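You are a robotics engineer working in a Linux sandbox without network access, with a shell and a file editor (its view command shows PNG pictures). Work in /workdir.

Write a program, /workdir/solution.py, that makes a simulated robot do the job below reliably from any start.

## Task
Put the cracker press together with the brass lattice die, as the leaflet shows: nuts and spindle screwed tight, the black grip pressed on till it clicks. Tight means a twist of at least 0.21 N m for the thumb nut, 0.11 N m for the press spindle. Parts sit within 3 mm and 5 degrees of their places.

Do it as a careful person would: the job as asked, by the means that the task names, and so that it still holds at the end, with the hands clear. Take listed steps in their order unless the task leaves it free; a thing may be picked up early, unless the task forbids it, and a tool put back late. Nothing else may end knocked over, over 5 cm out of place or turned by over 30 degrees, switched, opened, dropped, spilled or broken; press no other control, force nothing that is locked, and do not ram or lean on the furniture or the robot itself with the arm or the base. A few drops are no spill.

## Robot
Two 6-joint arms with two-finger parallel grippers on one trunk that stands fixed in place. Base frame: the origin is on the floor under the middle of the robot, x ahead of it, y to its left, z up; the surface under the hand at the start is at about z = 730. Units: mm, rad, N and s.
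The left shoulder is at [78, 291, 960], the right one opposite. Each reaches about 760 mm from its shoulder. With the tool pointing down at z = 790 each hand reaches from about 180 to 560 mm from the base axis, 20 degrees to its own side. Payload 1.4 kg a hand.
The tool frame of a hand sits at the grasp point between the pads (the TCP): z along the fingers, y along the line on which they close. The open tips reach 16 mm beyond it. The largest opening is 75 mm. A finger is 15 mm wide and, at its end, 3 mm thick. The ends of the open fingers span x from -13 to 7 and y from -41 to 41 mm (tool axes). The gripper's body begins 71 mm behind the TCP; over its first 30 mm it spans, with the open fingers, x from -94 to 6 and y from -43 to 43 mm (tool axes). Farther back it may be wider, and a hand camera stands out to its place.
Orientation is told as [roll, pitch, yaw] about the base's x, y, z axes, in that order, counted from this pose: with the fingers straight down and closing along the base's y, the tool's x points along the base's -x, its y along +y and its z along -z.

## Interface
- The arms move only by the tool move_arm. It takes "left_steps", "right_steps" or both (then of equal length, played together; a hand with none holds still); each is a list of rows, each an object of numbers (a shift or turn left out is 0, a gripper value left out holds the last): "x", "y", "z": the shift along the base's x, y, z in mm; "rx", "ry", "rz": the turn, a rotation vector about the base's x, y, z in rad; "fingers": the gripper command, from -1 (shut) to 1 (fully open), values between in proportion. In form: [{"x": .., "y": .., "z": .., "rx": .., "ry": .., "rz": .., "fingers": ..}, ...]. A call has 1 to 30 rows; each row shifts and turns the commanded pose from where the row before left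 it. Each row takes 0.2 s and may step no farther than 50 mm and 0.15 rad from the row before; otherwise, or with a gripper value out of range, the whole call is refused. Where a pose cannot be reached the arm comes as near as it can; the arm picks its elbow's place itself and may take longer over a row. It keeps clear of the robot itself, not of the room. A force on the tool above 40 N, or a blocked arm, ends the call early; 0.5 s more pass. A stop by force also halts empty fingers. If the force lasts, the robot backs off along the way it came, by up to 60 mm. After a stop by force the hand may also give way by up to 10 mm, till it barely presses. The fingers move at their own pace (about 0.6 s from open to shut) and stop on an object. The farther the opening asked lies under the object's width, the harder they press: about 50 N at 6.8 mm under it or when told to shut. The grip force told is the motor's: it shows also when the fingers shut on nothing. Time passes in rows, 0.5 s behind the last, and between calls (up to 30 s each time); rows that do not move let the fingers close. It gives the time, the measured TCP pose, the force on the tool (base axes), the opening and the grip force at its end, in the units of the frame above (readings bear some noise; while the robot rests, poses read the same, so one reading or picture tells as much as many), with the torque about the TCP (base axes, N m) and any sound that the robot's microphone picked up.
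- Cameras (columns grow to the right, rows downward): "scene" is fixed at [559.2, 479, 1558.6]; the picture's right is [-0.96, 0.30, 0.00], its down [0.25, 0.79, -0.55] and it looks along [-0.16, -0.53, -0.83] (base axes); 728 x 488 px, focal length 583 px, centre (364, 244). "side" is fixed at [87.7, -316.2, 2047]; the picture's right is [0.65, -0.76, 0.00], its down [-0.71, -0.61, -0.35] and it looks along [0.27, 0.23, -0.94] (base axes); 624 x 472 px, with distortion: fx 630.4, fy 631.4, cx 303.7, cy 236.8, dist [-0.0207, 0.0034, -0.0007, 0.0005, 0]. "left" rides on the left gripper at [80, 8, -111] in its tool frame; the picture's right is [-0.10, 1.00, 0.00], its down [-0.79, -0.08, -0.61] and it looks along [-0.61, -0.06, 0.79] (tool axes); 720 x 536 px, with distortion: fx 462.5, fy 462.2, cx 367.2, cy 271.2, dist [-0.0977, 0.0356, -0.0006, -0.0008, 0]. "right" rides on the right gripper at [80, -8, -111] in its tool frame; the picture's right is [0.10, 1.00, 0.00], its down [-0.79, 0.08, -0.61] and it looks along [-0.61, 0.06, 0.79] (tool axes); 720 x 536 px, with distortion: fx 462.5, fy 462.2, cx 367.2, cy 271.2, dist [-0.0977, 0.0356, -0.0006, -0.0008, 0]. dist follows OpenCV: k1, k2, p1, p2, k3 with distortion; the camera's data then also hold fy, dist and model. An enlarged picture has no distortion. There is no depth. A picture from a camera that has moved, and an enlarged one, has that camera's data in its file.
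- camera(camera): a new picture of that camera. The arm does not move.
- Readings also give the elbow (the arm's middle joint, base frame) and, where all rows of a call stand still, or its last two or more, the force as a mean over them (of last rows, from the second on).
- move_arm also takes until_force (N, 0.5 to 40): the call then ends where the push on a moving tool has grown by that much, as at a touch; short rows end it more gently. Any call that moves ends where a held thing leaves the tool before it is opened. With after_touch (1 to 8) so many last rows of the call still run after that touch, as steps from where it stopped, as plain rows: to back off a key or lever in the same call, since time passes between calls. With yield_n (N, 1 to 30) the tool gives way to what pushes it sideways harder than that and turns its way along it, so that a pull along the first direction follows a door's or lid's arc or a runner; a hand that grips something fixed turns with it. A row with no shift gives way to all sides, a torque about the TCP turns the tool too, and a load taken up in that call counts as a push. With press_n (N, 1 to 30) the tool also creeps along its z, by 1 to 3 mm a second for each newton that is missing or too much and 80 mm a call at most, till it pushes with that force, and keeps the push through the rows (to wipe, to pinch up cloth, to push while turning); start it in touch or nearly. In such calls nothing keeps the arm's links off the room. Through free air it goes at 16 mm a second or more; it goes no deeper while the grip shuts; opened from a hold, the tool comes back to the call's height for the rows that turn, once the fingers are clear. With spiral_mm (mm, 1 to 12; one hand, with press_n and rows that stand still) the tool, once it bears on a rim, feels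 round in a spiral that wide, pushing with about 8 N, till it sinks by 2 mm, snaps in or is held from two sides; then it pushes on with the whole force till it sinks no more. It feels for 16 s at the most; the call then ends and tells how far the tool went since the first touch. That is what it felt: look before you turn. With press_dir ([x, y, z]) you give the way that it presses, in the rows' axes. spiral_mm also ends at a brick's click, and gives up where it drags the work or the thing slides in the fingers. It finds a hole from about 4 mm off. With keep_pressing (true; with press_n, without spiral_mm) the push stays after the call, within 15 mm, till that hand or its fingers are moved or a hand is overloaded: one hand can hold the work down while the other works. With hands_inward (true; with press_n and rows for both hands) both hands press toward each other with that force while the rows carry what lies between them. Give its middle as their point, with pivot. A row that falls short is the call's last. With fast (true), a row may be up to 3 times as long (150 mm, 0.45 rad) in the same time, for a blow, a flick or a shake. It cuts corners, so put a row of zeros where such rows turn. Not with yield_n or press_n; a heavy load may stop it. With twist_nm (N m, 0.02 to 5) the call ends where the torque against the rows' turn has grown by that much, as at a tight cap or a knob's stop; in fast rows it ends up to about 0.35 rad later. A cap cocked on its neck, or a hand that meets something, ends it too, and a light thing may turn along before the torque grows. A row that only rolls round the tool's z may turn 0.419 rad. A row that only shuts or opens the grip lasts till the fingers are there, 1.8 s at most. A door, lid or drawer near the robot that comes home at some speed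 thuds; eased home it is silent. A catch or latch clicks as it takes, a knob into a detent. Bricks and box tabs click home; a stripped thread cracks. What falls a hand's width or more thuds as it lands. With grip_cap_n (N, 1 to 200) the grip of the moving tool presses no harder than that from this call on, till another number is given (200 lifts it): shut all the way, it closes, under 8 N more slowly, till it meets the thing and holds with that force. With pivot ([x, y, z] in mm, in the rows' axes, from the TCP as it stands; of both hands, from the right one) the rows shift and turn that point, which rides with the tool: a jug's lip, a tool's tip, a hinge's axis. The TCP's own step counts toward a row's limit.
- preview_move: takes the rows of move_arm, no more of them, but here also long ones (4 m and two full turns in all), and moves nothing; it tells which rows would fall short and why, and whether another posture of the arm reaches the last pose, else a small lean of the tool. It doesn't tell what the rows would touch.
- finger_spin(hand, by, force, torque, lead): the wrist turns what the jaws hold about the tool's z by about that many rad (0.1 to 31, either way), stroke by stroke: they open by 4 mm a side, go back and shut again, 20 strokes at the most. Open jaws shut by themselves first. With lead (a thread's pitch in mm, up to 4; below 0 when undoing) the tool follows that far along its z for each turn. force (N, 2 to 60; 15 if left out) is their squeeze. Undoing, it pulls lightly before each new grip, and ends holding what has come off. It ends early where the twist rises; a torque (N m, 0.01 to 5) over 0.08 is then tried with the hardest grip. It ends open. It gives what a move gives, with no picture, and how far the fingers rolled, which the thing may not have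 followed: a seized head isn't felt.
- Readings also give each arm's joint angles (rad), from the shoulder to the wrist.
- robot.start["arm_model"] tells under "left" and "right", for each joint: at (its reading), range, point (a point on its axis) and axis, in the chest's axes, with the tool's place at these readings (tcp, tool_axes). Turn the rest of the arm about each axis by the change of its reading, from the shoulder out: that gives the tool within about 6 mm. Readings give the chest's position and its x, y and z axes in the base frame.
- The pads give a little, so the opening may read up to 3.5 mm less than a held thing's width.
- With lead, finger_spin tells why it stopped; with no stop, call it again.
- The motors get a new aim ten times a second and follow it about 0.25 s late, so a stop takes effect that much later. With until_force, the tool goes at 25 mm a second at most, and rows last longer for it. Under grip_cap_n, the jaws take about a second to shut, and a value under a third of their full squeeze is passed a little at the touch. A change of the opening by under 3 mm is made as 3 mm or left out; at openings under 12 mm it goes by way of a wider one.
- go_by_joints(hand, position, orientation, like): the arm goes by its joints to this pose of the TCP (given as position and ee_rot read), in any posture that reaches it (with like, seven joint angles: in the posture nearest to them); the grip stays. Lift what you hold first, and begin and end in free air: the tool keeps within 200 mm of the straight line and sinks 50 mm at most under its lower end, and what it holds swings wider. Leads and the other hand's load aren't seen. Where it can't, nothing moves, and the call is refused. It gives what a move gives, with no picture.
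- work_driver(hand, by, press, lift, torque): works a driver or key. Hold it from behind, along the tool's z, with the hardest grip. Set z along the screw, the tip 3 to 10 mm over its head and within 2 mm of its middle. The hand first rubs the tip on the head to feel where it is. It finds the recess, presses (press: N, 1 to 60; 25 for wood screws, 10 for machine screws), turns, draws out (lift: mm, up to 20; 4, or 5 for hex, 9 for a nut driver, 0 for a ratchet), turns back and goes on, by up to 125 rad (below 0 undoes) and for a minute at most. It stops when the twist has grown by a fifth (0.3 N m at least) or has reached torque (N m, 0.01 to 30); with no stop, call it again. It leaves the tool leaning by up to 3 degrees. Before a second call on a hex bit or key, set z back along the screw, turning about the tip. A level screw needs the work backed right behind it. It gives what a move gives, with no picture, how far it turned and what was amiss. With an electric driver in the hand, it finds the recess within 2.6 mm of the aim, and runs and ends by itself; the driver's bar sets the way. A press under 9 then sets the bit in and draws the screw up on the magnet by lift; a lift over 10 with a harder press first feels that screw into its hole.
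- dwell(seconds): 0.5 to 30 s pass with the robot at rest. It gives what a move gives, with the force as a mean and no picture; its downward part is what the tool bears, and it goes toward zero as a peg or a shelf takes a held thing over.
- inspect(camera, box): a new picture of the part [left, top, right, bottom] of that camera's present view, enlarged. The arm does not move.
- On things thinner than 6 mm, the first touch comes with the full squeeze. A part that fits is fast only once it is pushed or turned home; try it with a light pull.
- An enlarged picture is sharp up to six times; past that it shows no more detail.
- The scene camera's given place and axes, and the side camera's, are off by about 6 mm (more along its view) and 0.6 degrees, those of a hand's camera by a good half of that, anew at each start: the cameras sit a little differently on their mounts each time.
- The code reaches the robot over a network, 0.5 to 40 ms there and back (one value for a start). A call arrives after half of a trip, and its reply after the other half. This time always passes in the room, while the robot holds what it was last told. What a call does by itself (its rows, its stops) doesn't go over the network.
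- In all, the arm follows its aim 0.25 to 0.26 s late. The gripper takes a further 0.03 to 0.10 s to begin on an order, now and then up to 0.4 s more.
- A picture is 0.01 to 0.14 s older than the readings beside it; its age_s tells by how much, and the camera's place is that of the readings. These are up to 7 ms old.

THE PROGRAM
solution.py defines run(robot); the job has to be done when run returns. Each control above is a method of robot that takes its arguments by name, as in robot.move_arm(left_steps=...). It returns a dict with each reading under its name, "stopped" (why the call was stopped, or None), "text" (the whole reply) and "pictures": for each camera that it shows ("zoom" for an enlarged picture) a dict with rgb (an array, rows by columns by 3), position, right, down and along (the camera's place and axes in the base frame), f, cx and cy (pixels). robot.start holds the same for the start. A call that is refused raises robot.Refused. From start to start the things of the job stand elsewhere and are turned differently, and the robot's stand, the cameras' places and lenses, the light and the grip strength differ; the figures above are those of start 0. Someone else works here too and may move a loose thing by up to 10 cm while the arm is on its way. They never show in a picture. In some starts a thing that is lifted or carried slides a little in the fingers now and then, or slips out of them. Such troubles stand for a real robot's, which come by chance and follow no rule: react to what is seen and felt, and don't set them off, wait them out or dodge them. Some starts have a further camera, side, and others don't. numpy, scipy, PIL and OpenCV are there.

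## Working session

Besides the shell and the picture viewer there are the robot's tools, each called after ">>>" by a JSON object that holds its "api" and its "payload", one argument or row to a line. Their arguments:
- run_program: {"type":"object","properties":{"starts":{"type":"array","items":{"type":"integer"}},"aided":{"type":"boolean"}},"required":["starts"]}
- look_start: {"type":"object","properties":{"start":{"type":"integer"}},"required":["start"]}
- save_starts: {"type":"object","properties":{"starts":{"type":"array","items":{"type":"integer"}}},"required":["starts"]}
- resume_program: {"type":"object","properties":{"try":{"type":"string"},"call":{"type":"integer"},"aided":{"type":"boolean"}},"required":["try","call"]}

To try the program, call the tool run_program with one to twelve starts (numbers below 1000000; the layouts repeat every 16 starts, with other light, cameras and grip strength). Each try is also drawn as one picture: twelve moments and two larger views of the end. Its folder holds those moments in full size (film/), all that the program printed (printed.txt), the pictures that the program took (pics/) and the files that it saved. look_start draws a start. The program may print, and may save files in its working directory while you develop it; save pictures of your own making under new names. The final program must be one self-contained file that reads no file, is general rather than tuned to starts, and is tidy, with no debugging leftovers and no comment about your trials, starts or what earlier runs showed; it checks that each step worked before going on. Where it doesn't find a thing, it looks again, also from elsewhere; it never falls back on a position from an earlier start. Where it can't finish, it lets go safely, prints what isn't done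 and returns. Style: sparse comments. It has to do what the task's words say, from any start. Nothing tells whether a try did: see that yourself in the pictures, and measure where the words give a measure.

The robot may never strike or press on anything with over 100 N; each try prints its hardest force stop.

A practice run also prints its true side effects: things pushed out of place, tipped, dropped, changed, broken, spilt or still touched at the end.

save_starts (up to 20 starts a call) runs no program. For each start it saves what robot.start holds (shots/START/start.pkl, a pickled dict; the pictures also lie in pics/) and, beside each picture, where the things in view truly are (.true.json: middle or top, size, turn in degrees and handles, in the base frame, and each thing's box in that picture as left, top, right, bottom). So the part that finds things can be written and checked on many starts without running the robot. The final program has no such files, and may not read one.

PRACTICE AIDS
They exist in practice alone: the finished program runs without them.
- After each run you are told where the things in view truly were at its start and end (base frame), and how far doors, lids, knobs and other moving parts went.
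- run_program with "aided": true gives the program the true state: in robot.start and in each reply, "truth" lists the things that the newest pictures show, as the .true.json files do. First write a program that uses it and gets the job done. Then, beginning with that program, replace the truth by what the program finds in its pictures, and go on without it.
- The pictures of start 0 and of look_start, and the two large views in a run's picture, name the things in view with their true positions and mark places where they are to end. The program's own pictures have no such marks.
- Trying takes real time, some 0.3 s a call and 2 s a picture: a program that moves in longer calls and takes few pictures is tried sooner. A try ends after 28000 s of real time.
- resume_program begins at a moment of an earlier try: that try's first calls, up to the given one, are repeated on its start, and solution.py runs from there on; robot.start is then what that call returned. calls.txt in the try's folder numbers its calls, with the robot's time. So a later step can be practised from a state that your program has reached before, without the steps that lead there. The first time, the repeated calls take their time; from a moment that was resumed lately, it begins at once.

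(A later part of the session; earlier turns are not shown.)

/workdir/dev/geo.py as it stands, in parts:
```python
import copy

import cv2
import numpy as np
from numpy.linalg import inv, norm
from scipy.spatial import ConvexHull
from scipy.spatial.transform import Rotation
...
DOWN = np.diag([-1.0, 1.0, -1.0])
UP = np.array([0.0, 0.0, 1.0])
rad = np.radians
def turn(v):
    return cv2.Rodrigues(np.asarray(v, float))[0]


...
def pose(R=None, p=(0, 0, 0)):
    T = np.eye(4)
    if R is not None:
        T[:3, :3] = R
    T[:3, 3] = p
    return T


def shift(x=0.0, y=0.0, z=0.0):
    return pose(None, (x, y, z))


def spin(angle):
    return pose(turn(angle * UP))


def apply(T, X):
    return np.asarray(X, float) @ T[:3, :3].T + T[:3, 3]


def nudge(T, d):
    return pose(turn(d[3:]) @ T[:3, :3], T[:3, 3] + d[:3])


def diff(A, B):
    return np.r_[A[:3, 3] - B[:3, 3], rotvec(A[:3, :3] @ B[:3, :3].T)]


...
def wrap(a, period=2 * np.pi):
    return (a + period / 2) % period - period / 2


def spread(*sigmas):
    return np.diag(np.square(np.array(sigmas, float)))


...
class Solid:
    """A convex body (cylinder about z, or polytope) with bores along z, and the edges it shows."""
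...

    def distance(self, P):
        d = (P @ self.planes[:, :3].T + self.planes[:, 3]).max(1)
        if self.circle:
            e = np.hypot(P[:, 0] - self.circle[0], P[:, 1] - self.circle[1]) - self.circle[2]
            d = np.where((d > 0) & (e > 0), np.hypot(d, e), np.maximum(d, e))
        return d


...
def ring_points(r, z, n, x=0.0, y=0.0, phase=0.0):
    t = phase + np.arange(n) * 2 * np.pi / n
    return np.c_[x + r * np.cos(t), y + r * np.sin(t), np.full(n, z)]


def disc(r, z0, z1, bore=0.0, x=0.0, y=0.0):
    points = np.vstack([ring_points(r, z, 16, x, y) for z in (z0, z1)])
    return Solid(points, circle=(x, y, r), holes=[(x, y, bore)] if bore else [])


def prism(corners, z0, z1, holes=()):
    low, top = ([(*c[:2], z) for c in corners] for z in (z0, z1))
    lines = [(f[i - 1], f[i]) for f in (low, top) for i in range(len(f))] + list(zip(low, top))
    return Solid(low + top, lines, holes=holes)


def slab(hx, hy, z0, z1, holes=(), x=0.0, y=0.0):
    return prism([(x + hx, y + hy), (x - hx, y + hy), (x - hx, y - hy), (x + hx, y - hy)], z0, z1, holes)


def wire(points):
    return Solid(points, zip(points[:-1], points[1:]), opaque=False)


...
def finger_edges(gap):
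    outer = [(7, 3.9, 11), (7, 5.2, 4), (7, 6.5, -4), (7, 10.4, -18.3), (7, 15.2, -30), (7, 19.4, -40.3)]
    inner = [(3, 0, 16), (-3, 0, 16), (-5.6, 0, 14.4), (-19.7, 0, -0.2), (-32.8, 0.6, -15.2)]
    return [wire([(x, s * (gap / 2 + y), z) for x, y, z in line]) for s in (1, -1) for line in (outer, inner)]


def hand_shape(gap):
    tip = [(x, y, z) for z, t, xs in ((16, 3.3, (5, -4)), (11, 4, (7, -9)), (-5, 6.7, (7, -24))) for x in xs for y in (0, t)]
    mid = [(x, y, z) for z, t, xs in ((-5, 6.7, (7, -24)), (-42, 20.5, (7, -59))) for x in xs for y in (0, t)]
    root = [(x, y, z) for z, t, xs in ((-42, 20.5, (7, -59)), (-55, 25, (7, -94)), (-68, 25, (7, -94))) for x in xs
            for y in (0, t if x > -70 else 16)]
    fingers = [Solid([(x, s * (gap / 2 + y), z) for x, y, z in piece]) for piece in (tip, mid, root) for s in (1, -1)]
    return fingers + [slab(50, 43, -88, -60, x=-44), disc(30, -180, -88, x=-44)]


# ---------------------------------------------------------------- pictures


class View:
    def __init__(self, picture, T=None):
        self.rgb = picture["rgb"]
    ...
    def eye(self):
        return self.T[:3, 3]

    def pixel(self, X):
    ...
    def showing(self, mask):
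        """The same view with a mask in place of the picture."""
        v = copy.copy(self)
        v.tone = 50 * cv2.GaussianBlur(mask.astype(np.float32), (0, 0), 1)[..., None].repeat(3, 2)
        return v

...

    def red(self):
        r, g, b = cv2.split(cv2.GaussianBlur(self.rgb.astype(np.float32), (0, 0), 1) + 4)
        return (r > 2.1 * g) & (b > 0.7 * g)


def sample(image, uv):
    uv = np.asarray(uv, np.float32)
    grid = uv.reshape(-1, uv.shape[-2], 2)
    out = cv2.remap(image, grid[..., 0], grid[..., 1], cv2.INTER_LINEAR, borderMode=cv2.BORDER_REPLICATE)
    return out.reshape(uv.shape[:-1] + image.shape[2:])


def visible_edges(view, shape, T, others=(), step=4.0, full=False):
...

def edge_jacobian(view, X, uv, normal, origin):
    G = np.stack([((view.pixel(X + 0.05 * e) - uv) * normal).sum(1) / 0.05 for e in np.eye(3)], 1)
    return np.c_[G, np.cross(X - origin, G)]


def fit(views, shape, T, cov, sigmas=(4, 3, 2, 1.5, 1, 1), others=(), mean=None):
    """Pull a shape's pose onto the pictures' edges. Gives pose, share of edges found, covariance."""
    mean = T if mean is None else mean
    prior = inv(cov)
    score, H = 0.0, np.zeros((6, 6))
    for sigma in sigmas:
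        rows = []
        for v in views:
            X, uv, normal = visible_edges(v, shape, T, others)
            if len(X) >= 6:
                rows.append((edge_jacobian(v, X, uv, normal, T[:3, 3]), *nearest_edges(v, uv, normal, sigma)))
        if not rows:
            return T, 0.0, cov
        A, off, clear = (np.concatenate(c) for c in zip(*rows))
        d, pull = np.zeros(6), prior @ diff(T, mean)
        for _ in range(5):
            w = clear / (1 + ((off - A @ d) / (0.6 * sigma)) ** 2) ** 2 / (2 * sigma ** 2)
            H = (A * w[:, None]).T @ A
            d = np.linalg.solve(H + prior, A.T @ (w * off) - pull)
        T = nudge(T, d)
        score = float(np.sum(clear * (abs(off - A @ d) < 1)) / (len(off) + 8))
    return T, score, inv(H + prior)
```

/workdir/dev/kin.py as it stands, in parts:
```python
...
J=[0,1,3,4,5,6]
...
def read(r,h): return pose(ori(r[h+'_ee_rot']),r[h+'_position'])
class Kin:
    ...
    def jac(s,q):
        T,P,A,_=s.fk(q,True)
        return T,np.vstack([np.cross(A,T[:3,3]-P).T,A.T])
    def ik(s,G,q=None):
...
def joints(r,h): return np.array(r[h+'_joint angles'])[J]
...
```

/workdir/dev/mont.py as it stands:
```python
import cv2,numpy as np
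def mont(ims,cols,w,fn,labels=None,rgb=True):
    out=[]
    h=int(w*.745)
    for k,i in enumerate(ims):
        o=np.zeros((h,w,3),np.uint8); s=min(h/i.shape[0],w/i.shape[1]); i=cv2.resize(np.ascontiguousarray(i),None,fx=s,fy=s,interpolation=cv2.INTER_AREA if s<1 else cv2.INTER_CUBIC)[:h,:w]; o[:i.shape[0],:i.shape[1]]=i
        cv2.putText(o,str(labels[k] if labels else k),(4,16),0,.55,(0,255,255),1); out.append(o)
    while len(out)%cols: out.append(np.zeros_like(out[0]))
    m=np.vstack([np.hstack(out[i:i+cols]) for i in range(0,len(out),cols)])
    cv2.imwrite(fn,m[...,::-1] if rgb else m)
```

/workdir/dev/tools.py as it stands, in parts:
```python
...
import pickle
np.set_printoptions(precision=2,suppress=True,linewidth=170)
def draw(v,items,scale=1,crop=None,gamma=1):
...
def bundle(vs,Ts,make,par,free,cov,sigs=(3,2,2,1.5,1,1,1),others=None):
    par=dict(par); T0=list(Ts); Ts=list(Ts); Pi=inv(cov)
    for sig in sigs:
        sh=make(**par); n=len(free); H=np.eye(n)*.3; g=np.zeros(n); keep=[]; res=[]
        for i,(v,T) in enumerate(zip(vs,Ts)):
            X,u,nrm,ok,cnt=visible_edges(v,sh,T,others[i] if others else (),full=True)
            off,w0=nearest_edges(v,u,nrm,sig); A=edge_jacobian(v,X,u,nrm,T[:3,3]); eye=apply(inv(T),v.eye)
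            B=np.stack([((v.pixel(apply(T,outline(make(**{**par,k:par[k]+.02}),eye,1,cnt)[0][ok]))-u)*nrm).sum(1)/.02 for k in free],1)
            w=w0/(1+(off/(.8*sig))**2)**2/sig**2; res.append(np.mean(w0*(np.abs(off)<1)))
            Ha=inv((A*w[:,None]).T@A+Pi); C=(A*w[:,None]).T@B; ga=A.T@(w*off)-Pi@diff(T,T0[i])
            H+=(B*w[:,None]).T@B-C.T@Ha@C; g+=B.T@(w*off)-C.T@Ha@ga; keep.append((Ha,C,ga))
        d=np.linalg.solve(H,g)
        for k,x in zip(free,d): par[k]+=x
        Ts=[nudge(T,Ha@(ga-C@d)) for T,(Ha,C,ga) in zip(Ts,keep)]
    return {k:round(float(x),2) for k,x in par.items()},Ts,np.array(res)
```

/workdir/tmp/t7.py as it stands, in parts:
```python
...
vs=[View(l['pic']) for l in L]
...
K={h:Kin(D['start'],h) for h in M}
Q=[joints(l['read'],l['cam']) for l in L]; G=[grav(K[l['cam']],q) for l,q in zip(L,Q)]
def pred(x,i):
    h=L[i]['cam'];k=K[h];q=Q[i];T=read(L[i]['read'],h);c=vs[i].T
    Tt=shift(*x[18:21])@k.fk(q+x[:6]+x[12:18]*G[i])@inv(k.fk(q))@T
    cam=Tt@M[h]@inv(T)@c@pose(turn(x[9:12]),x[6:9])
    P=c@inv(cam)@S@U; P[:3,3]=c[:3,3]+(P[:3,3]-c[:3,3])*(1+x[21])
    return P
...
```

View /workdir/tmp/a.png

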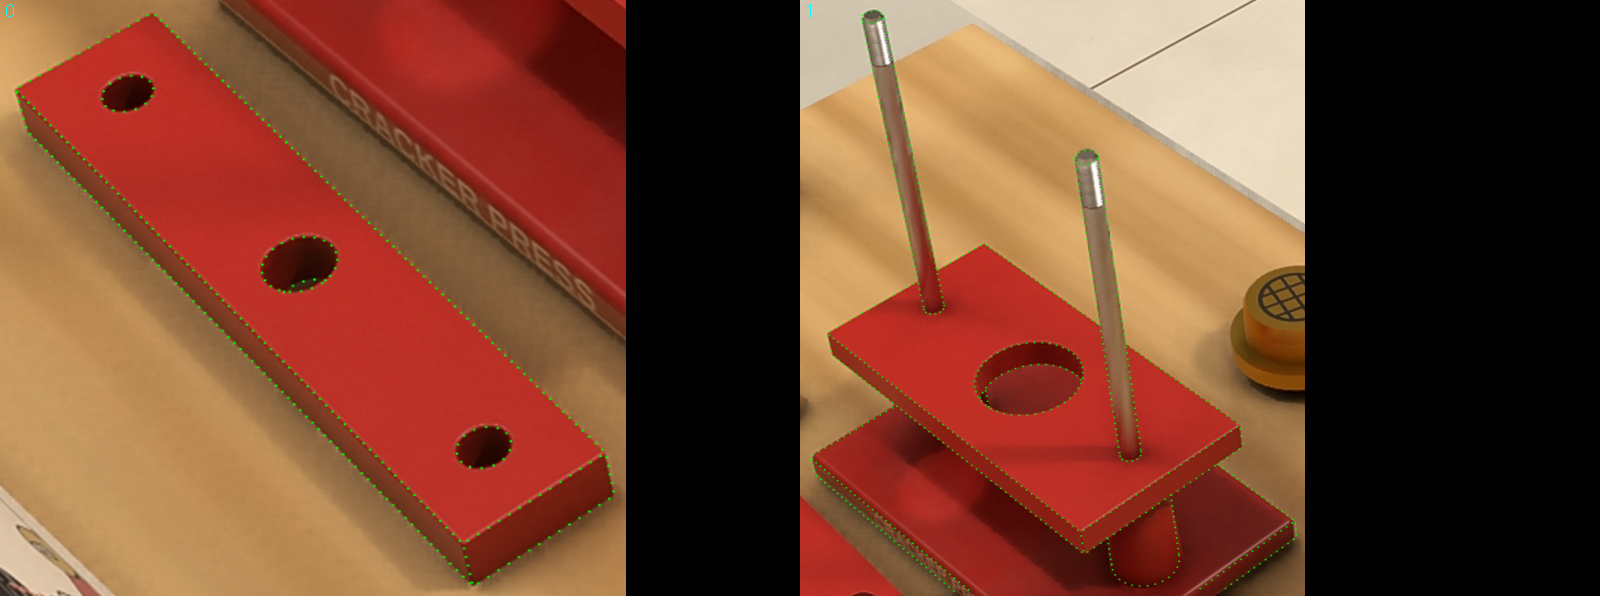

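```bash
cd /workdir; cat > tmp/t11.py <<'E'
exec(open('tmp/t7.py').read().split('res=np.array(res)')[0])
def stand(p0=60,p1=72,hx=38,hy=78,hole=20.5,rod=4,ry=60,pr=13,top=209,py=60):
    base=slab(55,85,0,14); base.lines=[]
    return [base,slab(hx,hy,p0,p1,[(0,0,hole)])]+[disc(pr,13,p0+2,y=s*py) for s in(1,-1)]+[disc(rod,p1,top,y=s*ry) for s in(1,-1)]
par=dict(p0=60,p1=72,hx=38,hy=78,hole=20.5,rod=4,ry=60,pr=13,top=207,py=60)
for i,v in enumerate(vs):
    T=Ts[i]@U; T[:3,3]=v.eye+(T[:3,3]-v.eye)*60/62; Ts[i]=T@inv(U)
good=np.array(res)>.66
for it in range(3):
  par,Ts,res=bundle(vs,Ts,stand,par,[k for k in par if k not in('ry','p1')],spread(10,10,10,.05,.05,.05),sigs=(2,1.5,1,1,1)); print(par,res.min(),res.mean()); good=res>.6
  for h,a in(('right',0),('left',26)):
    idx=[i for i in range(a,a+26) if good[i]]
    def f(x):
        r=[diff(Ts[i]@U,pred(x,i))*[1,1,1,300,300,300] for i in idx]
        return np.r_[np.ravel(r),x[:6]/.05,x[6:9]/.7,x[9:12]/.006,x[12:18]/.01,x[18:21]*.2,x[21]*20]
    o=least_squares(f,np.zeros(22),loss='soft_l1',x_scale=np.r_[[.01]*6,1,1,1,[.01]*9,1,1,1,.01]); r=o.fun[:6*len(idx)].reshape(-1,6)/[1,1,1,5.24,5.24,5.24]
    if it==2: print(h,len(idx),'rms',r.std(0),'\n  dq',np.degrees(o.x[:6]),'cam',o.x[6:9],np.degrees(o.x[9:12]),'c',np.degrees(o.x[12:18]),o.x[18:21],o.x[21]*100)
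    for i in range(a,a+26): Ts[i]=fit([vs[i]],stand(**par),pred(o.x,i)@inv(U),spread(5,5,5,.02,.02,.02),(3,2,1.5,1,1))[0]
pickle.dump((par,Ts,res),open('tmp/ba2.pkl','wb'))
# lag
for h,a in(('right',0),('left',26)):
    k=K[h]; C=np.array([k.ik(L[i]['cmd'][h],Q[i])[0] for i in range(a,a+26)]); q=np.array(Q[a:a+26]); g=np.array(G[a:a+26])
    lag=(C-q)[1:]; s=np.sign(np.diff(C,axis=0)); big=abs(np.diff(C,axis=0))>.03
    for j in range(6):
        m=big[:,j]; A=np.c_[np.ones(25),s[:,j],g[1:,j]][m]; c=np.linalg.lstsq(A,lag[m,j]*1e3,rcond=None)[0]
        print(h,j,m.sum(),c,'res',(lag[m,j]*1e3-A@c).std().round(1),'g',g[:,j].min().round(2),g[:,j].max().round(2))
E
python3 tmp/t11.py
```

```text
{'p0': 60.57, 'p1': 72.0, 'hx': 37.89, 'hy': 77.77, 'hole': 20.21, 'rod': 3.73, 'ry': 60.0, 'pr': 12.65, 'top': 208.25, 'py': 59.8} 0.28860772 0.79983807
{'p0': 60.59, 'p1': 72.0, 'hx': 37.89, 'hy': 77.75, 'hole': 20.2, 'rod': 3.7, 'ry': 60.0, 'pr': 12.54, 'top': 208.32, 'py': 59.68} 0.79192704 0.85712177
{'p0': 60.6, 'p1': 72.0, 'hx': 37.89, 'hy': 77.75, 'hole': 20.2, 'rod': 3.7, 'ry': 60.0, 'pr': 12.51, 'top': 208.39, 'py': 59.65} 0.7864278 0.85726017
right 26 rms [0.61 0.79 0.78 0.13 0.13 0.15] 
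  dq [-1.02  0.29  0.23  2.12 -1.54  1.22] cam [0.52 0.34 0.02] [-0.29 -0.07 -0.62] c [-0.    0.01  0.03  0.5   0.14 -0.  ] [ 7.84 -1.53  3.5 ] -0.650338033528332
left 26 rms [0.9  0.94 1.13 0.2  0.15 0.15] 
  dq [-0.32 -0.42 -0.37 -0.44 -1.17  0.79] cam [-0.45 -0.08  0.1 ] [-0.66  0.02  0.42] c [-0.    0.07  0.08  0.83 -0.39  0.  ] [-1.36  2.03  1.29] -0.20556480913049477
right 0 23 [-3.18  2.41  0.  ] res 4.9 g 0.0 0.0
right 1 22 [-4.41  2.15  0.71] res 9.2 g 1.14 8.98
right 2 22 [-53.06   4.57   9.1 ] res 8.4 g 5.16 6.56
right 3 24 [ 4.33  1.41 -5.04] res 8.3 g -0.25 1.13
right 4 25 [-0.97  2.93  0.1 ] res 4.3 g -0.18 0.24
right 5 25 [  -6.05    3.46 5849.78] res 5.4 g 0.0 0.0
left 0 23 [0.5  2.08 0.  ] res 7.0 g 0.0 0.0
left 1 20 [-4.36  2.99  0.7 ] res 4.5 g 1.05 10.32
left 2 24 [-113.51    1.39   17.74] res 8.7 g 5.54 6.61
left 3 25 [-3.49  1.14  7.48] res 7.8 g 0.37 1.05
left 4 25 [0.42 5.56 2.73] res 5.2 g -0.15 0.19
left 5 25 [   12.39     2.26 34300.44] res 6.9 g -0.0 -0.0
```

```bash
cd /workdir; cat > tmp/t12.py <<'E'
import sys; sys.path.insert(0,'dev')
from tools import *
from kin import read,Kin,joints
for run in('004_start8','007_start8','009_start8'):
  D=pickle.load(open(f'runs/{run}/log.pkl','rb'))
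  for h in('right','left'):
    k=Kin(D['start'],h); L=[l for l in D['log'] if l['cam']==h]
    if not L: continue
    lag=[];tau=[]
    for l in L:
        q=joints(l['read'],h); T,J=k.jac(q); lag.append(np.linalg.solve(J,diff(l['cmd'][h],read(l['read'],h))))
        w=np.r_[np.array(l['read'][h+'_wrist_force'])/1000,l['read'][h+'_torque']]; tau.append(J.T@w)
    lag=np.array(lag);tau=np.array(tau)
    print(run,h,len(L))
    for j in range(6):
        A=np.c_[lag[:,j],np.ones(len(L))]; c=np.linalg.lstsq(A,tau[:,j],rcond=None)[0]
        print('  ',j,'K',c.round(2),'res',(tau[:,j]-A@c).std().round(3),'tau',tau[:,j].min().round(2),tau[:,j].max().round(2),'lag',(lag[:,j].min()*1e3).round(1),(lag[:,j].max()*1e3).round(1))
E
python3 tmp/t12.py
```

```text
004_start8 right 26
   0 K [-11.85   0.03] res 0.318 tau -0.52 0.73 lag -16.0 6.1
   1 K [0.24 0.07] res 0.282 tau -0.56 0.49 lag -23.0 14.5
   2 K [-28.06   0.29] res 0.692 tau -1.49 1.21 lag -16.0 19.2
   3 K [21.77  0.15] res 0.425 tau -0.92 0.8 lag -15.3 16.6
   4 K [ 8.58 -0.03] res 0.146 tau -0.4 0.21 lag -11.9 6.8
   5 K [-6.97 -0.02] res 0.076 tau -0.14 0.2 lag -16.5 5.5
004_start8 left 26
   0 K [1.26 0.05] res 0.242 tau -0.4 0.6 lag -18.3 10.0
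   1 K [27.5   0.18] res 0.287 tau -0.38 1.15 lag -11.7 10.3
   2 K [-26.08   0.34] res 0.726 tau -0.96 2.74 lag -24.4 16.2
   3 K [6.43 0.24] res 0.529 tau -0.79 2.1 lag -12.8 19.8
   4 K [ 0.91 -0.  ] res 0.123 tau -0.26 0.24 lag -14.3 9.3
   5 K [-2.4 -0. ] res 0.101 tau -0.3 0.14 lag -14.1 9.8
007_start8 right 36
   0 K [-46.84   0.11] res 0.227 tau -0.53 0.47 lag -3.9 6.8
   1 K [6.01 0.01] res 0.326 tau -0.73 1.03 lag -7.4 8.6
   2 K [-80.43  -0.13] res 0.511 tau -1.22 2.19 lag -10.6 9.6
   3 K [45.27 -0.15] res 0.359 tau -0.65 1.26 lag -3.1 11.8
   4 K [14.71 -0.03] res 0.095 tau -0.19 0.2 lag -3.5 8.5
   5 K [-13.92   0.01] res 0.051 tau -0.21 0.12 lag -6.5 5.7
009_start8 right 22
   0 K [-37.86   0.1 ] res 0.218 tau -0.19 0.54 lag -5.1 1.2
   1 K [-64.01   0.43] res 0.651 tau -0.73 2.1 lag -8.3 11.8
   2 K [-7.85  0.4 ] res 0.763 tau -0.71 1.47 lag -33.8 25.7
   3 K [-14.78   0.23] res 0.492 tau -0.48 1.07 lag -12.6 15.6
   4 K [18.01 -0.03] res 0.057 tau -0.18 0.08 lag -6.8 3.5
   5 K [-14.06  -0.02] res 0.063 tau -0.14 0.17 lag -10.5 0.3
009_start8 left 26
   0 K [-5.41  0.11] res 0.222 tau -0.35 0.51 lag -19.1 43.0
   1 K [-0.07 -0.12] res 0.276 tau -0.52 0.41 lag -1000.5 153.8
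   2 K [0.08 0.19] res 0.4 tau -0.37 0.88 lag -7.9 2320.2
   3 K [-0.39  0.19] res 0.297 tau -0.08 0.77 lag -1367.1 3.5
   4 K [ 1.52 -0.02] res 0.11 tau -0.19 0.28 lag -58.9 69.1
   5 K [0.72 0.03] res 0.059 tau -0.11 0.09 lag -66.2 -2.7
```

```bash
cd /workdir; mkdir -p src; cp dev/geo.py src/a_geo.py; python3 - <<'E'
import re
s=open('/workdir/src/a_geo.py').read()
s=s.replace('''import copy

import cv2''','''import copy
import itertools
from functools import cached_property, lru_cache
from math import acos, atan2, cos, hypot, pi, sin

import cv2''')
s=s.replace('''def spin(angle):
    return pose(turn(angle * UP))
''','''def spin(angle):
    return pose(turn(angle * UP))


def tip(angle):
    return pose(turn([0, angle, 0]))
''')
s=s.replace('''    def distance(self, P):''','''    def skin(self, spacing):
        """Points all over the surface."""
        out = []
        for a, b, c in self.points[ConvexHull(self.points).simplices]:
            n = int(max(norm(a - b), norm(b - c), norm(c - a)) / spacing * 1.5) + 1
            i, j = np.triu_indices(n + 1)
            out.append(a + np.outer(i / n, b - a) + np.outer((n - j) / n, c - a))
        out = np.vstack([self.points, *out])
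        return out[np.unique(np.round(out / spacing), axis=0, return_index=True)[1]]

    def distance(self, P):''')
s=s.replace('''def wire(points):''','''def blank(solid):
    """A body that hides others but whose own edges are too soft to go by."""
    solid.lines = []
    return solid


def wire(points):''')
s=s.replace('''def hand_shape(gap):''','''@lru_cache(maxsize=None)
def hand_shape(gap):''')
s=s.replace('''disc(30, -180, -88, x=-44)]
''','''disc(30, -180, -88, x=-44)]


@lru_cache(maxsize=None)
def hand_cloud(gap):
    solids = hand_shape(gap) + [slab(16, 24, -130, -96, x=82), slab(35, 12, -125, -105, x=35), slab(60, 32, -215, -130, x=-72)]
    return np.vstack([s.skin(4 if s.z[1] > -50 else 7) for s in solids])
''')
s=s.replace('''    def red(self):''','''    @cached_property
    def grain(self):
        """Edge strength and direction (as a doubled angle) at each pixel."""
        gx, gy = cv2.Sobel(self.tone, -1, 1, 0) / 8, cv2.Sobel(self.tone, -1, 0, 1) / 8
        a, b, c = (np.einsum("ijk,ijk->ij", u, v) for u, v in ((gx, gx), (gy, gy), (gx, gy)))
        return np.dstack([a - b, 2 * c]) / (a + b + 12)[..., None]

    def red(self):''')
s=s.replace('''        v = copy.copy(self)
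''','''        v = copy.copy(self)
        v.__dict__.pop("grain", None)
''')
s=s.replace('''def edge_jacobian(view, X, uv, normal, origin):
    G = np.stack([((view.pixel(X + 0.05 * e) - uv) * normal).sum(1) / 0.05 for e in np.eye(3)], 1)
    return np.c_[G, np.cross(X - origin, G)]
''','''def pixel_jacobian(view, X, origin):
    G = np.stack([(view.pixel(X + 0.05 * e) - view.pixel(X)) / 0.05 for e in np.eye(3)], 2)
    return np.concatenate([G, np.cross((X - origin)[:, None], G)], 2)


def edge_jacobian(view, X, normal, origin):
    return (pixel_jacobian(view, X, origin) * normal[..., None]).sum(1)
''')
s=s.replace("edge_jacobian(v, X, uv, normal, T[:3, 3])","edge_jacobian(v, X, normal, T[:3, 3])")
s+='''

def locate(view, shape, T, cov, others=(), tries=4):
    """Like fit, but searches all poses that the covariance allows."""
    X, uv, normal = visible_edges(view, shape, T, others)
    if len(X) < 12:
        return T, 0.0, cov
    X, uv, normal = (a[::len(X) // 160 + 1] for a in (X, uv, normal))
    J, root = pixel_jacobian(view, X, T[:3, 3]), np.linalg.cholesky(cov)
    _, sizes, axes = np.linalg.svd((J @ root).reshape(-1, 6) / np.sqrt(len(X)), full_matrices=False)
    step = 2.5
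    while np.prod(2 * np.floor(3 * sizes / step) + 1) > 12000:
        step *= 1.15
    steps = [np.arange(-n, n + 1) * step for n in np.floor(3 * sizes / step)]
    grid = np.stack(np.meshgrid(*steps), -1).reshape(-1, 6)
    grid = grid[norm(grid / sizes, axis=1) < 3.4]
    moves = (grid / sizes) @ axes @ root.T
    field = sample(cv2.GaussianBlur(view.grain, (0, 0), 0.55 * step), uv + np.einsum("nij,mj->mni", J, moves))
    merit = np.einsum("mni,ni->m", field, doubled(normal)) * np.exp(-0.02 * ((grid / sizes) ** 2).sum(1))
    sigmas = [*np.geomspace(step, 1, int(3.5 * np.log(step)) + 2), 1]
    found, least = [], 0.7 * merit.max()
    while len(found) < tries and merit.max() >= least and np.isfinite(merit.max()) or not found:
        i = merit.argmax()
        found.append(fit([view], shape, nudge(T, moves[i]), cov, sigmas, others, T))
        merit[norm(grid - grid[i], axis=1) < 1.8 * step] = -np.inf
    return max(found, key=lambda f: f[1] - 0.003 * diff(f[0], T) @ np.linalg.solve(cov, diff(f[0], T)))


def doubled(normal):
    return np.stack([normal[..., 0] ** 2 - normal[..., 1] ** 2, 2 * normal[..., 0] * normal[..., 1]], -1)
'''
open('/workdir/src/a_geo.py','w').write(s)
E
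cat > src/b_parts.py <<'E'
# ---------------------------------------------------------------- the press

PAD = np.array([0.0, 0.0, 13.0])
ROD, ROD_TOP = 60.0, 209.5

STAND = [blank(slab(55, 85, 0, 14)), slab(37.9, 77.8, 60.5, 72, [(0, 0, 20.2)]),
         *[disc(12.5, 13, 62, y=y) for y in (ROD, -ROD)], *[disc(3.7, 72, 208.4, y=y) for y in (ROD, -ROD)]]


class Kind:
    """A part: its shape (upright, foot at z = 0), where it is gripped and where it belongs on the stand."""

    def __init__(self, name, shape, width=0.0, pad=0.0, seat=0.0, entry=0.0, sides=0, squeeze=200):
        self.name, self.shape, self.width, self.pad = name, shape, width, pad
        self.seat, self.entry, self.sides, self.squeeze = seat, entry, sides, squeeze
        self.cloud = np.vstack([s.skin(5) for s in shape if s.opaque])
        self.height = self.cloud[:, 2].max()


def die_shape():
    return [disc(19.6, 0, 6), disc(29, 6, 14), disc(22.3, 14, 34)]


DIE = Kind("lattice die", die_shape(), 44.6, 22, 66, 6)
STAR = Kind("star die", die_shape())
RING = Kind("sealing ring", [disc(29, 0, 8, 23.2)], 58, 6.2, 80, 20, squeeze=4)
BARREL = Kind("press barrel", [disc(27, 0, 80, 23)], 54, 60, 88, 12)
PISTON = Kind("piston", [disc(22, 0, 26), disc(9, 26, 50)], 18, 42, 100, 68)
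COLLAR = Kind("barrel collar", [disc(22.3, 0, 6, 12), disc(29, 6, 15, 12)], 58, 11.5, 162, 6)
YOKE = Kind("press yoke", [slab(76, 15, 0, 12, [(ROD, 0, 4.75), (-ROD, 0, 4.75), (0, 0, 6.8)])], 30, 6.5, 177, 32.5, 2)
NUT = Kind("thumb nut", [disc(14.7, 0, 14, 4.5)], 29.4, 7.5, 189, 20.5)
SPINDLE = Kind("press spindle", [disc(5.9, 0, 21), disc(14, 21, 42), disc(6, 42, 58)], 28, 31, 168, 21)
GRIP = Kind("hand grip", [disc(12.6, 0, 15), prism(ring_points(28, 0, 6), 15, 29.5)], 48.5, 20, 210, 16, 6)
SOCKET = Kind("socket", [disc(14.2, 0, 22, 6.6)])
FRAME = Kind("press stand", STAND)
LEAFLET = Kind("leaflet", [Solid([(x, y, z) for x, z in ((148, 0), (330, 270), (360, 270), (360, 0)) for y in (-218, 218)])])


class Thing:
    def __init__(self, kind, T):
        self.kind, self.T = kind, T

    def clearance(self, P, enough):
        P = apply(inv(self.T), P)
        P = P[((P > self.kind.cloud.min(0) - enough) & (P < self.kind.cloud.max(0) + enough)).all(1)]
        return min(s.distance(P).min() for s in self.kind.shape if s.opaque) if len(P) else enough
E
cat > src/c_arm.py <<'E'
# ---------------------------------------------------------------- arms

LIMITS = np.array([[-2.5, 2.5], [-1.45, 1.98], [0.48, 2.95], [-1.48, 1.48], [0.2, 2.94], [-1.98, 1.98]])
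UPPER, FORE, BEND, WRIST, TOOL = 264.0, hypot(60, 245), atan2(60, 245), 74.0, np.array([44.0, 0.0, 166.3])

# What the readings miss: joint offsets, joint play, sag per mm of lever, base shift, camera mount.
OFFSET, PLAY, SAG, BASE, MOUNT = slice(0, 6), slice(6, 12), slice(12, 18), slice(18, 21), slice(21, 27)
SAG_MEAN = rad([0, 0.0007, 0.001, 0.006, 0.003, 0])
PLAY_SIZE = rad([0.08, 0.08, 0.08, 0.15, 0.15, 0.15])
ERROR_SIZE = np.r_[rad([1.5, 1.2, 1.2, 2, 2, 2]), PLAY_SIZE, 0.7 * SAG_MEAN + 1e-7, 7, 7, 3, [0.5] * 3, [0.008] * 3]


class Chain:
    """Closed-form kinematics: a yaw joint, three pitch joints and a two-joint wrist."""

    def __init__(self, side, chest):
        self.s = s = -1 if side == "left" else 1
        self.base = np.array(chest) + (60, -300 * s, 0)
        self.rest = np.array([[1.0, 0, 0], [0, 0, s], [0, -s, 0]])

    def fk(self, q):
        a, b, c = q[1], q[1] + q[2] - BEND, q[1] + q[2] + q[3]
        yaw = turn([0, 0, self.s * q[0]])
        wrist = [20 + UPPER * sin(a) + FORE * sin(b) + WRIST * sin(c), 0, UPPER * cos(a) + FORE * cos(b) + WRIST * cos(c)]
        R = yaw @ turn([0, c, 0]) @ turn([self.s * q[4], 0, 0]) @ turn([0, q[5], 0]) @ self.rest
        return pose(R, self.base + yaw @ wrist + R @ TOOL)

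    def ik(self, T):
        x, y, z = T[:3, 3] - T[:3, :3] @ TOOL - self.base
        yaw = atan2(y, x)
        M = turn([0, 0, -yaw]) @ T[:3, :3] @ self.rest.T
        c = atan2(self.s * M[0, 1], self.s * M[2, 1])
        r, z = hypot(x, y) - 20 - WRIST * sin(c), z - WRIST * cos(c)
        elbow = acos(np.clip((r * r + z * z - UPPER ** 2 - FORE ** 2) / (2 * UPPER * FORE), -1, 1))
        a = atan2(r, z) - atan2(FORE * sin(elbow), UPPER + FORE * cos(elbow))
        return np.array([self.s * yaw, a, elbow + BEND, wrap(c - a - elbow - BEND), acos(np.clip(M[1, 1], -1, 1)),
                         atan2(self.s * M[1, 0], -self.s * M[1, 2])])

    def jacobian(self, q, point=(0, 0, 0)):
        at = shift(*point)
        return np.array([diff(self.fk(q + d) @ at, self.fk(q) @ at) for d in 1e-4 * np.eye(6)]).T / 1e-4

    def levers(self, q):
        """How far the hand's weight hangs out from each joint."""
        a, b, c = q[1], q[1] + q[2] - BEND, q[1] + q[2] + q[3]
        hand = (WRIST + 36 * sin(q[4])) * sin(c)
        return np.array([0, UPPER * sin(a) + FORE * sin(b) + hand, FORE * sin(b) + hand, hand, -36 * cos(q[4]) * cos(c), 0])


def slack(q):
    return min((q - LIMITS[:, 0]).min(), (LIMITS[:, 1] - q).min())


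def eased(length):
    n = max(1, int(np.ceil(1.5 * length)))
    t = np.arange(1, n + 1) / n
    return t * t * (3 - 2 * t)


class Arm:
    """Moves and sees in the true frame of the stand, learning what its readings miss."""

    def __init__(self, cell, side):
        self.cell, self.side = cell, side
        self.chain = Chain(side, cell.now["chest position"])
        self.x, self.P = np.zeros(len(ERROR_SIZE)), spread(*ERROR_SIZE)
        self.x[SAG] = SAG_MEAN
        self.mount, self.cmd = np.eye(4), self.read
        self.load = None

    def reading(self, name):
        return np.array(self.cell.now[f"{self.side}_{name}"])

    @property
    def read(self):
        return pose(Rotation.from_euler("xyz", self.reading("ee_rot")).as_matrix() @ DOWN, self.reading("position"))

    @property
    def q(self):
        return self.chain.ik(self.read)

    @property
    def gap(self):
        return float(self.reading("finger_gap"))

    @property
    def tool(self):
        return self.tool_at(self.q)

    def tool_at(self, q, x=None):
        x = self.x if x is None else x
        return shift(*x[BASE]) @ self.chain.fk(q + x[OFFSET] + x[PLAY] + x[SAG] * self.chain.levers(q))

    def joints_for(self, T):
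        q = self.chain.ik(shift(*-self.x[BASE]) @ T) - self.x[OFFSET] - self.x[PLAY]
        return q - self.x[SAG] * self.chain.levers(q)

    # ------------------------------------------------------------ seeing

    def find_fingers(self, picture):
        """Learn how the camera sits on the hand from where the fingers show."""
        view = View(picture)
        view.T = inv(self.read) @ view.T
        dark = view.showing(cv2.GaussianBlur(view.rgb.max(2), (0, 0), 1.5) < 75)
        shape, cov, found = finger_edges(self.gap), spread(8, 8, 8, 0.006, 0.006, 0.006), []
        for depth in (-8, 0, 8):
            T = fit([dark], shape, shift(*depth * view.T[:3, 2]), cov, (20, 14, 10, 6, 4), mean=np.eye(4))[0]
            found.append(fit([view], shape, T, cov, mean=np.eye(4)))
        T, score, _ = max(found, key=lambda f: f[1])
        self.mount = inv(T)
        return score

    def eye_at(self, view, x):
        return self.tool_at(view.q, x) @ nudge(np.eye(4), x[MOUNT]) @ self.mount @ view.on_hand

    def refresh(self, view):
        view.T, view.tool = self.eye_at(view, self.x), self.tool_at(view.q)
        view.covers = [(hand_shape(view.gap), view.tool)]
        return view

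    def view_of(self, picture):
        view = View(picture)
        view.q, view.on_hand, view.gap = self.q, inv(self.read) @ view.T, round(self.gap)
        return self.refresh(view)

    def look(self, box=None):
        if box is None:
            return self.view_of(self.cell.call("camera", camera=self.side)["pictures"][self.side])
        return self.view_of(self.cell.call("inspect", camera=self.side, box=box)["pictures"]["zoom"])

    def apparent(self, view, T, x):
        """Where a thing at T would seem to be in the view if the errors were x, and the derivative of that."""
        def seen(y):
            return view.T @ inv(self.eye_at(view, y)) @ T
        here = seen(x)
        return here, np.array([diff(seen(x + d), here) for d in 0.01 * np.diag(ERROR_SIZE)]).T / (0.01 * ERROR_SIZE)

    def doubt(self, view, T):
        J = self.apparent(view, T, self.x)[1]
        return J @ self.P @ J.T + spread(0.1, 0.1, 0.1, 0.001, 0.001, 0.001)

    def anchor(self, view, shape, T, others=(), least=0.5):
        """Correct the arm's errors by a thing whose place is known."""
        cov = self.doubt(view, T)
        seen, score, left = locate(view, shape, T, cov, others)
        if score > least:
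            x = self.x
            for _ in range(2):
                expected, J = self.apparent(view, T, x)
                gain = self.P @ J.T @ inv(J @ self.P @ J.T + spread(0.1, 0.1, 0.1, 0.001, 0.001, 0.001))
                x = self.x + gain @ (diff(seen, expected) + J @ (x - self.x))
            self.x, self.P = x, self.P - gain @ J @ self.P + gain @ left @ gain.T
            self.refresh(view)
        return score

    def age(self, moved):
        """Play is taken up anew as the joints move."""
        keep = np.ones(len(self.x))
        keep[PLAY] = 0.95 * np.exp(-abs(moved) / 0.15)
        self.x = self.x * keep
        self.P = self.P * np.outer(keep, keep) + np.diag((1 - keep ** 2) * ERROR_SIZE ** 2)

    # ------------------------------------------------------------ moving

    def run(self, rows, **options):
        before = self.q
        for i in range(0, len(rows), 30):
            reply = self.cell.call("move_arm", **{f"{self.side}_steps": rows[i:i + 30]}, **options)
            if reply["stopped"]:
                self.cmd = self.read
                break
        self.age(self.q - before)
        return reply["stopped"]

    def send(self, poses, **options):
        rows = []
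        for T in poses:
            d = diff(T, self.cmd)
            n = int(max(norm(d[:3]) / 49, norm(d[3:]) / 0.148)) + 1
            rows += [dict(zip(("x", "y", "z", "rx", "ry", "rz"), map(float, d / n)))] * n
            self.cmd = T
        return self.run(rows, **options)

    def glide(self, *stops):
        poses, a = [], self.chain.ik(self.cmd)
        for b in stops:
            path = [self.chain.fk(a + t * (b - a)) for t in np.linspace(0, 1, 5)]
            d = np.array([diff(v, u) for u, v in zip(path, path[1:])])
            length = max(norm(d[:, :3], axis=1).sum() / 48, norm(d[:, 3:], axis=1).sum() / 0.145)
            poses += [self.chain.fk(a + t * (b - a)) for t in eased(length)]
            a = b
        return self.send(poses + poses[-1:])

    def slide(self, d, pace=20.0, **options):
        """Shift and turn the command by d."""
        start, d = self.cmd, np.r_[d, np.zeros(6 - len(d))]
        return self.send([nudge(start, t * d) for t in eased(max(norm(d[:3]), 300 * norm(d[3:])) / pace)], **options)

    def fingers(self, gap, **options):
        return self.run([{"fingers": float(np.clip(gap / 37.5 - 1, -1, 1))}], **options)
E
cat > build.py <<'E'
import glob,sys
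def text(files): return "\n\n".join(open(f).read().strip("\n")+"\n" for f in files)
src=sorted(glob.glob('/workdir/src/[a-z]_*.py'))
open('/workdir/dev/core.py','w').write(text(src))
if len(sys.argv)>1 and sys.argv[1]=='final': open('/workdir/solution.py','w').write(text(src))
elif len(sys.argv)>1: open('/workdir/solution.py','w').write("import sys\nsys.path.insert(0,'/workdir/dev')\n"+open(sys.argv[1]).read())
E
python3 build.py
cat > dev/tl.py <<'E'
from core import *
from mont import mont
import pickle,glob,os,time
np.set_printoptions(precision=2,suppress=True,linewidth=170)
exec(open('/workdir/dev/tools.py').read().split("linewidth=170)")[1].replace("edge_jacobian(v,X,u,nrm","edge_jacobian(v,X,nrm"))
def dd(A,B):
    d=diff(A,B); return np.r_[d[:3],np.degrees(d[3:])]
def lastrun(): return sorted(glob.glob('/workdir/runs/*'))[-1]
E
cat > tmp/t13.py <<'E'
import sys; sys.path.insert(0,'dev')
from tl import *
class C: pass
print({tuple(np.round(pickle.load(open(f'shots/{i}/start.pkl','rb'))['chest position'])) for i in range(16)})
D=pickle.load(open('runs/004_start8/log.pkl','rb'));L=D['log'][:52]
c=C(); c.now=dict(D['start']); S=shift(490,-20,742)
for h in('right','left'):
    c.now=dict(D['start']); a=Arm(c,h); print(a.find_fingers(D['start']['pictures'][h]), a.q-np.array(c.now[h+'_joint angles'])[[0,1,3,4,5,6]])
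    v=a.view_of(D['start']['pictures'][h]); T0=v.T; t=time.time(); print(a.anchor(v,STAND,S),dd(v.T,T0),time.time()-t)
    for l in L:
        if l['cam']!=h: continue
        q=a.q; c.now.update(l['read']); a.age(a.q-q); v=a.view_of(l['pic']); T0=v.T;t=time.time(); sd=np.sqrt(np.diag(a.doubt(v,S@shift(z=72))))
        s=a.anchor(v,STAND,S); print(round(s,2),dd(T0@inv(v.T)@S@shift(z=72),S@shift(z=72)),sd[:3],round(time.time()-t,2))
    print(np.degrees(a.x[OFFSET]),np.degrees(a.x[SAG])*1e3,a.x[BASE],a.x[MOUNT][:3],np.degrees(a.x[MOUNT][3:]))
print(len(hand_cloud(60)))
E
python3 tmp/t13.py
```

```text
{(np.float64(0.0), np.float64(0.0), np.float64(960.0))}
0.6531561613082886 [-0. -0.  0. -0.  0. -0.]
0.7041231989860535 [ 5.37  1.04 -0.5   0.24  0.88 -1.69] 0.16935348510742188
0.82 [  0.89 -11.17  -2.75  -1.19  -0.99  -0.08] [3.23 3.9  4.47] 0.08
0.89 [-0.37  3.48  2.16  0.45 -0.59  0.05] [2.08 2.6  2.41] 0.06
0.77 [ 0.74 -0.01  0.62  0.08 -0.11 -0.05] [1.76 1.88 1.16] 0.06
0.81 [ 0.85 -3.08 -0.77 -0.19  0.02 -0.19] [1.72 1.84 1.16] 0.06
0.79 [ 0.2   0.98  1.14  0.16 -0.04 -0.  ] [1.69 1.48 1.83] 0.06
0.8 [-0.91  0.61 -0.04  0.03  0.05  0.14] [1.26 1.35 1.17] 0.06
0.86 [ 0.12  1.6   0.36  0.17 -0.02  0.07] [1.36 1.51 1.17] 0.06
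0.89 [ 0.36 -0.77 -0.83  0.03  0.11 -0.16] [1.5  1.45 1.82] 0.06
0.86 [-0.95  1.07 -0.49  0.08  0.13  0.09] [1.23 1.5  1.49] 0.06
0.83 [ 1.61 -1.4   0.01 -0.04 -0.13 -0.15] [1.74 1.45 1.22] 0.06
0.85 [-0.07  0.07  0.18  0.03  0.01 -0.02] [1.37 1.61 1.37] 0.06
0.84 [-0.03  0.2   0.32  0.13  0.05 -0.08] [1.33 1.28 1.27] 0.05
0.86 [-1.3   0.06 -1.52 -0.1   0.15  0.09] [1.34 1.29 1.45] 0.06
0.87 [ 0.13 -0.4  -0.28 -0.02  0.03 -0.06] [1.16 1.19 1.07] 0.06
0.78 [ 0.61 -1.18 -1.24 -0.11  0.02 -0.12] [1.84 1.26 1.48] 0.05
0.8 [ 0.19  1.    0.55  0.09 -0.06  0.07] [1.2  1.41 1.19] 0.06
0.82 [ 0.46  0.23  0.62  0.05 -0.08 -0.02] [0.96 1.17 0.9 ] 0.06
0.87 [-0.71  0.64 -0.47  0.03  0.09  0.09] [1.28 1.15 1.58] 0.06
0.82 [ 0.21  1.04  0.68  0.17 -0.04  0.02] [0.92 1.36 1.22] 0.06
0.86 [ 0.39 -1.14 -0.6  -0.04  0.06 -0.17] [1.08 1.26 1.57] 0.06
0.86 [-0.54  1.13  0.07  0.08  0.04  0.12] [1.23 1.35 1.08] 0.06
0.86 [-0.35 -0.06 -0.77 -0.06  0.04  0.  ] [1.2  1.09 1.28] 0.06
0.79 [-0.92  1.2   0.03  0.12  0.08  0.11] [1.29 1.24 1.35] 0.06
0.86 [-0.86  1.14 -0.15  0.07  0.06  0.15] [1.1  1.08 1.35] 0.06
0.83 [ 0.79 -1.88 -0.63 -0.09  0.04 -0.25] [1.28 0.97 1.3 ] 0.06
0.84 [-0.94  0.75 -0.13  0.03  0.06  0.12] [1.4  1.23 1.27] 0.06
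[-0.88 -0.22  0.32  2.32 -1.6   1.06] [0.   1.01 1.03 5.33 2.28 0.  ] [15.57  4.39  2.48] [-1.01  0.31  0.22] [ 0.38 -0.6  -0.15]
0.6418272852897644 [-0.  0.  0. -0. -0. -0.]
0.0 [0. 0. 0. 0. 0. 0.] 0.0057086944580078125
0.83 [-5.24 -2.38 -4.96  1.32  0.27 -0.38] [17.25 21.26 17.86] 0.13
0.86 [ 2.03  4.85 -1.99  0.46  0.06  0.45] [1.92 2.21 2.98] 0.06
0.82 [-0.76 -0.55 -0.83  0.03  0.05 -0.13] [1.09 1.09 1.32] 0.06
0.84 [-0.75 -1.22  0.1  -0.07  0.04 -0.12] [1.13 1.11 1.37] 0.06
0.86 [-0.4   2.98 -2.53  0.34  0.1   0.16] [1.81 1.81 1.75] 0.06
0.84 [-0.05 -0.69  1.15 -0.03 -0.25 -0.01] [3.16 2.6  2.96] 0.05
0.77 [-0.29 -1.04  0.55 -0.07 -0.05 -0.09] [1.45 1.59 1.51] 0.06
0.8 [ 1.22 -0.11  1.18 -0.21 -0.07  0.15] [1.2  1.29 1.13] 0.06
0.8 [-1.2  -0.91  0.38 -0.11  0.03 -0.1 ] [1.72 1.52 1.49] 0.06
0.81 [-0.53  0.68 -2.98  0.3   0.07  0.08] [1.55 1.51 1.71] 0.06
0.76 [-1.97 -1.2   0.42 -0.08  0.06 -0.14] [1.79 1.49 1.46] 0.06
0.81 [-1.99 -1.17 -0.53 -0.02  0.12 -0.24] [1.65 1.5  1.5 ] 0.06
0.85 [-0.42 -0.78  0.1  -0.    0.   -0.1 ] [1.27 1.51 1.47] 0.06
0.85 [ 1.2  -1.58  1.86 -0.24 -0.17 -0.02] [1.29 1.59 1.29] 0.06
0.79 [ 0.31  0.65  0.07 -0.02  0.02  0.13] [1.3  1.38 1.16] 0.06
0.82 [ 0.9  -0.88  1.16 -0.19 -0.07  0.07] [1.47 1.42 1.08] 0.06
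0.86 [-0.04 -0.39  0.42 -0.1   0.01  0.02] [1.35 1.1  1.38] 0.05
0.78 [ 0.08  0.92 -0.37  0.06 -0.05  0.01] [1.67 1.36 1.33] 0.06
0.87 [-0.32 -0.9   0.95 -0.1  -0.08 -0.09] [1.01 1.5  1.35] 0.06
0.84 [ 0.75  1.39  0.13  0.09 -0.04  0.12] [1.24 1.38 1.22] 0.06
0.79 [ 0.54 -0.73  0.85 -0.15 -0.05  0.04] [1.41 1.36 1.02] 0.06
0.78 [ 0.31  1.93 -1.32  0.19  0.02  0.09] [1.22 1.26 0.96] 0.06
0.83 [-1.26 -0.29 -1.64  0.12  0.16 -0.12] [1.24 1.21 1.56] 0.06
0.85 [-0.5  -1.39  0.29 -0.15  0.04 -0.09] [1.09 1.2  1.35] 0.07
0.86 [ 0.77  0.67  0.24  0.09 -0.08  0.  ] [1.31 1.47 1.19] 0.07
0.81 [ 1.24  0.87  0.47 -0.04 -0.06  0.19] [1.49 1.55 1.6 ] 0.07
[-0.53 -0.34  0.   -0.31 -1.3   0.36] [0.   1.22 0.92 6.25 1.66 0.  ] [2.57 5.71 2.37] [-0.91 -0.13  0.18] [-0.2  -0.88  0.07]
4716
```

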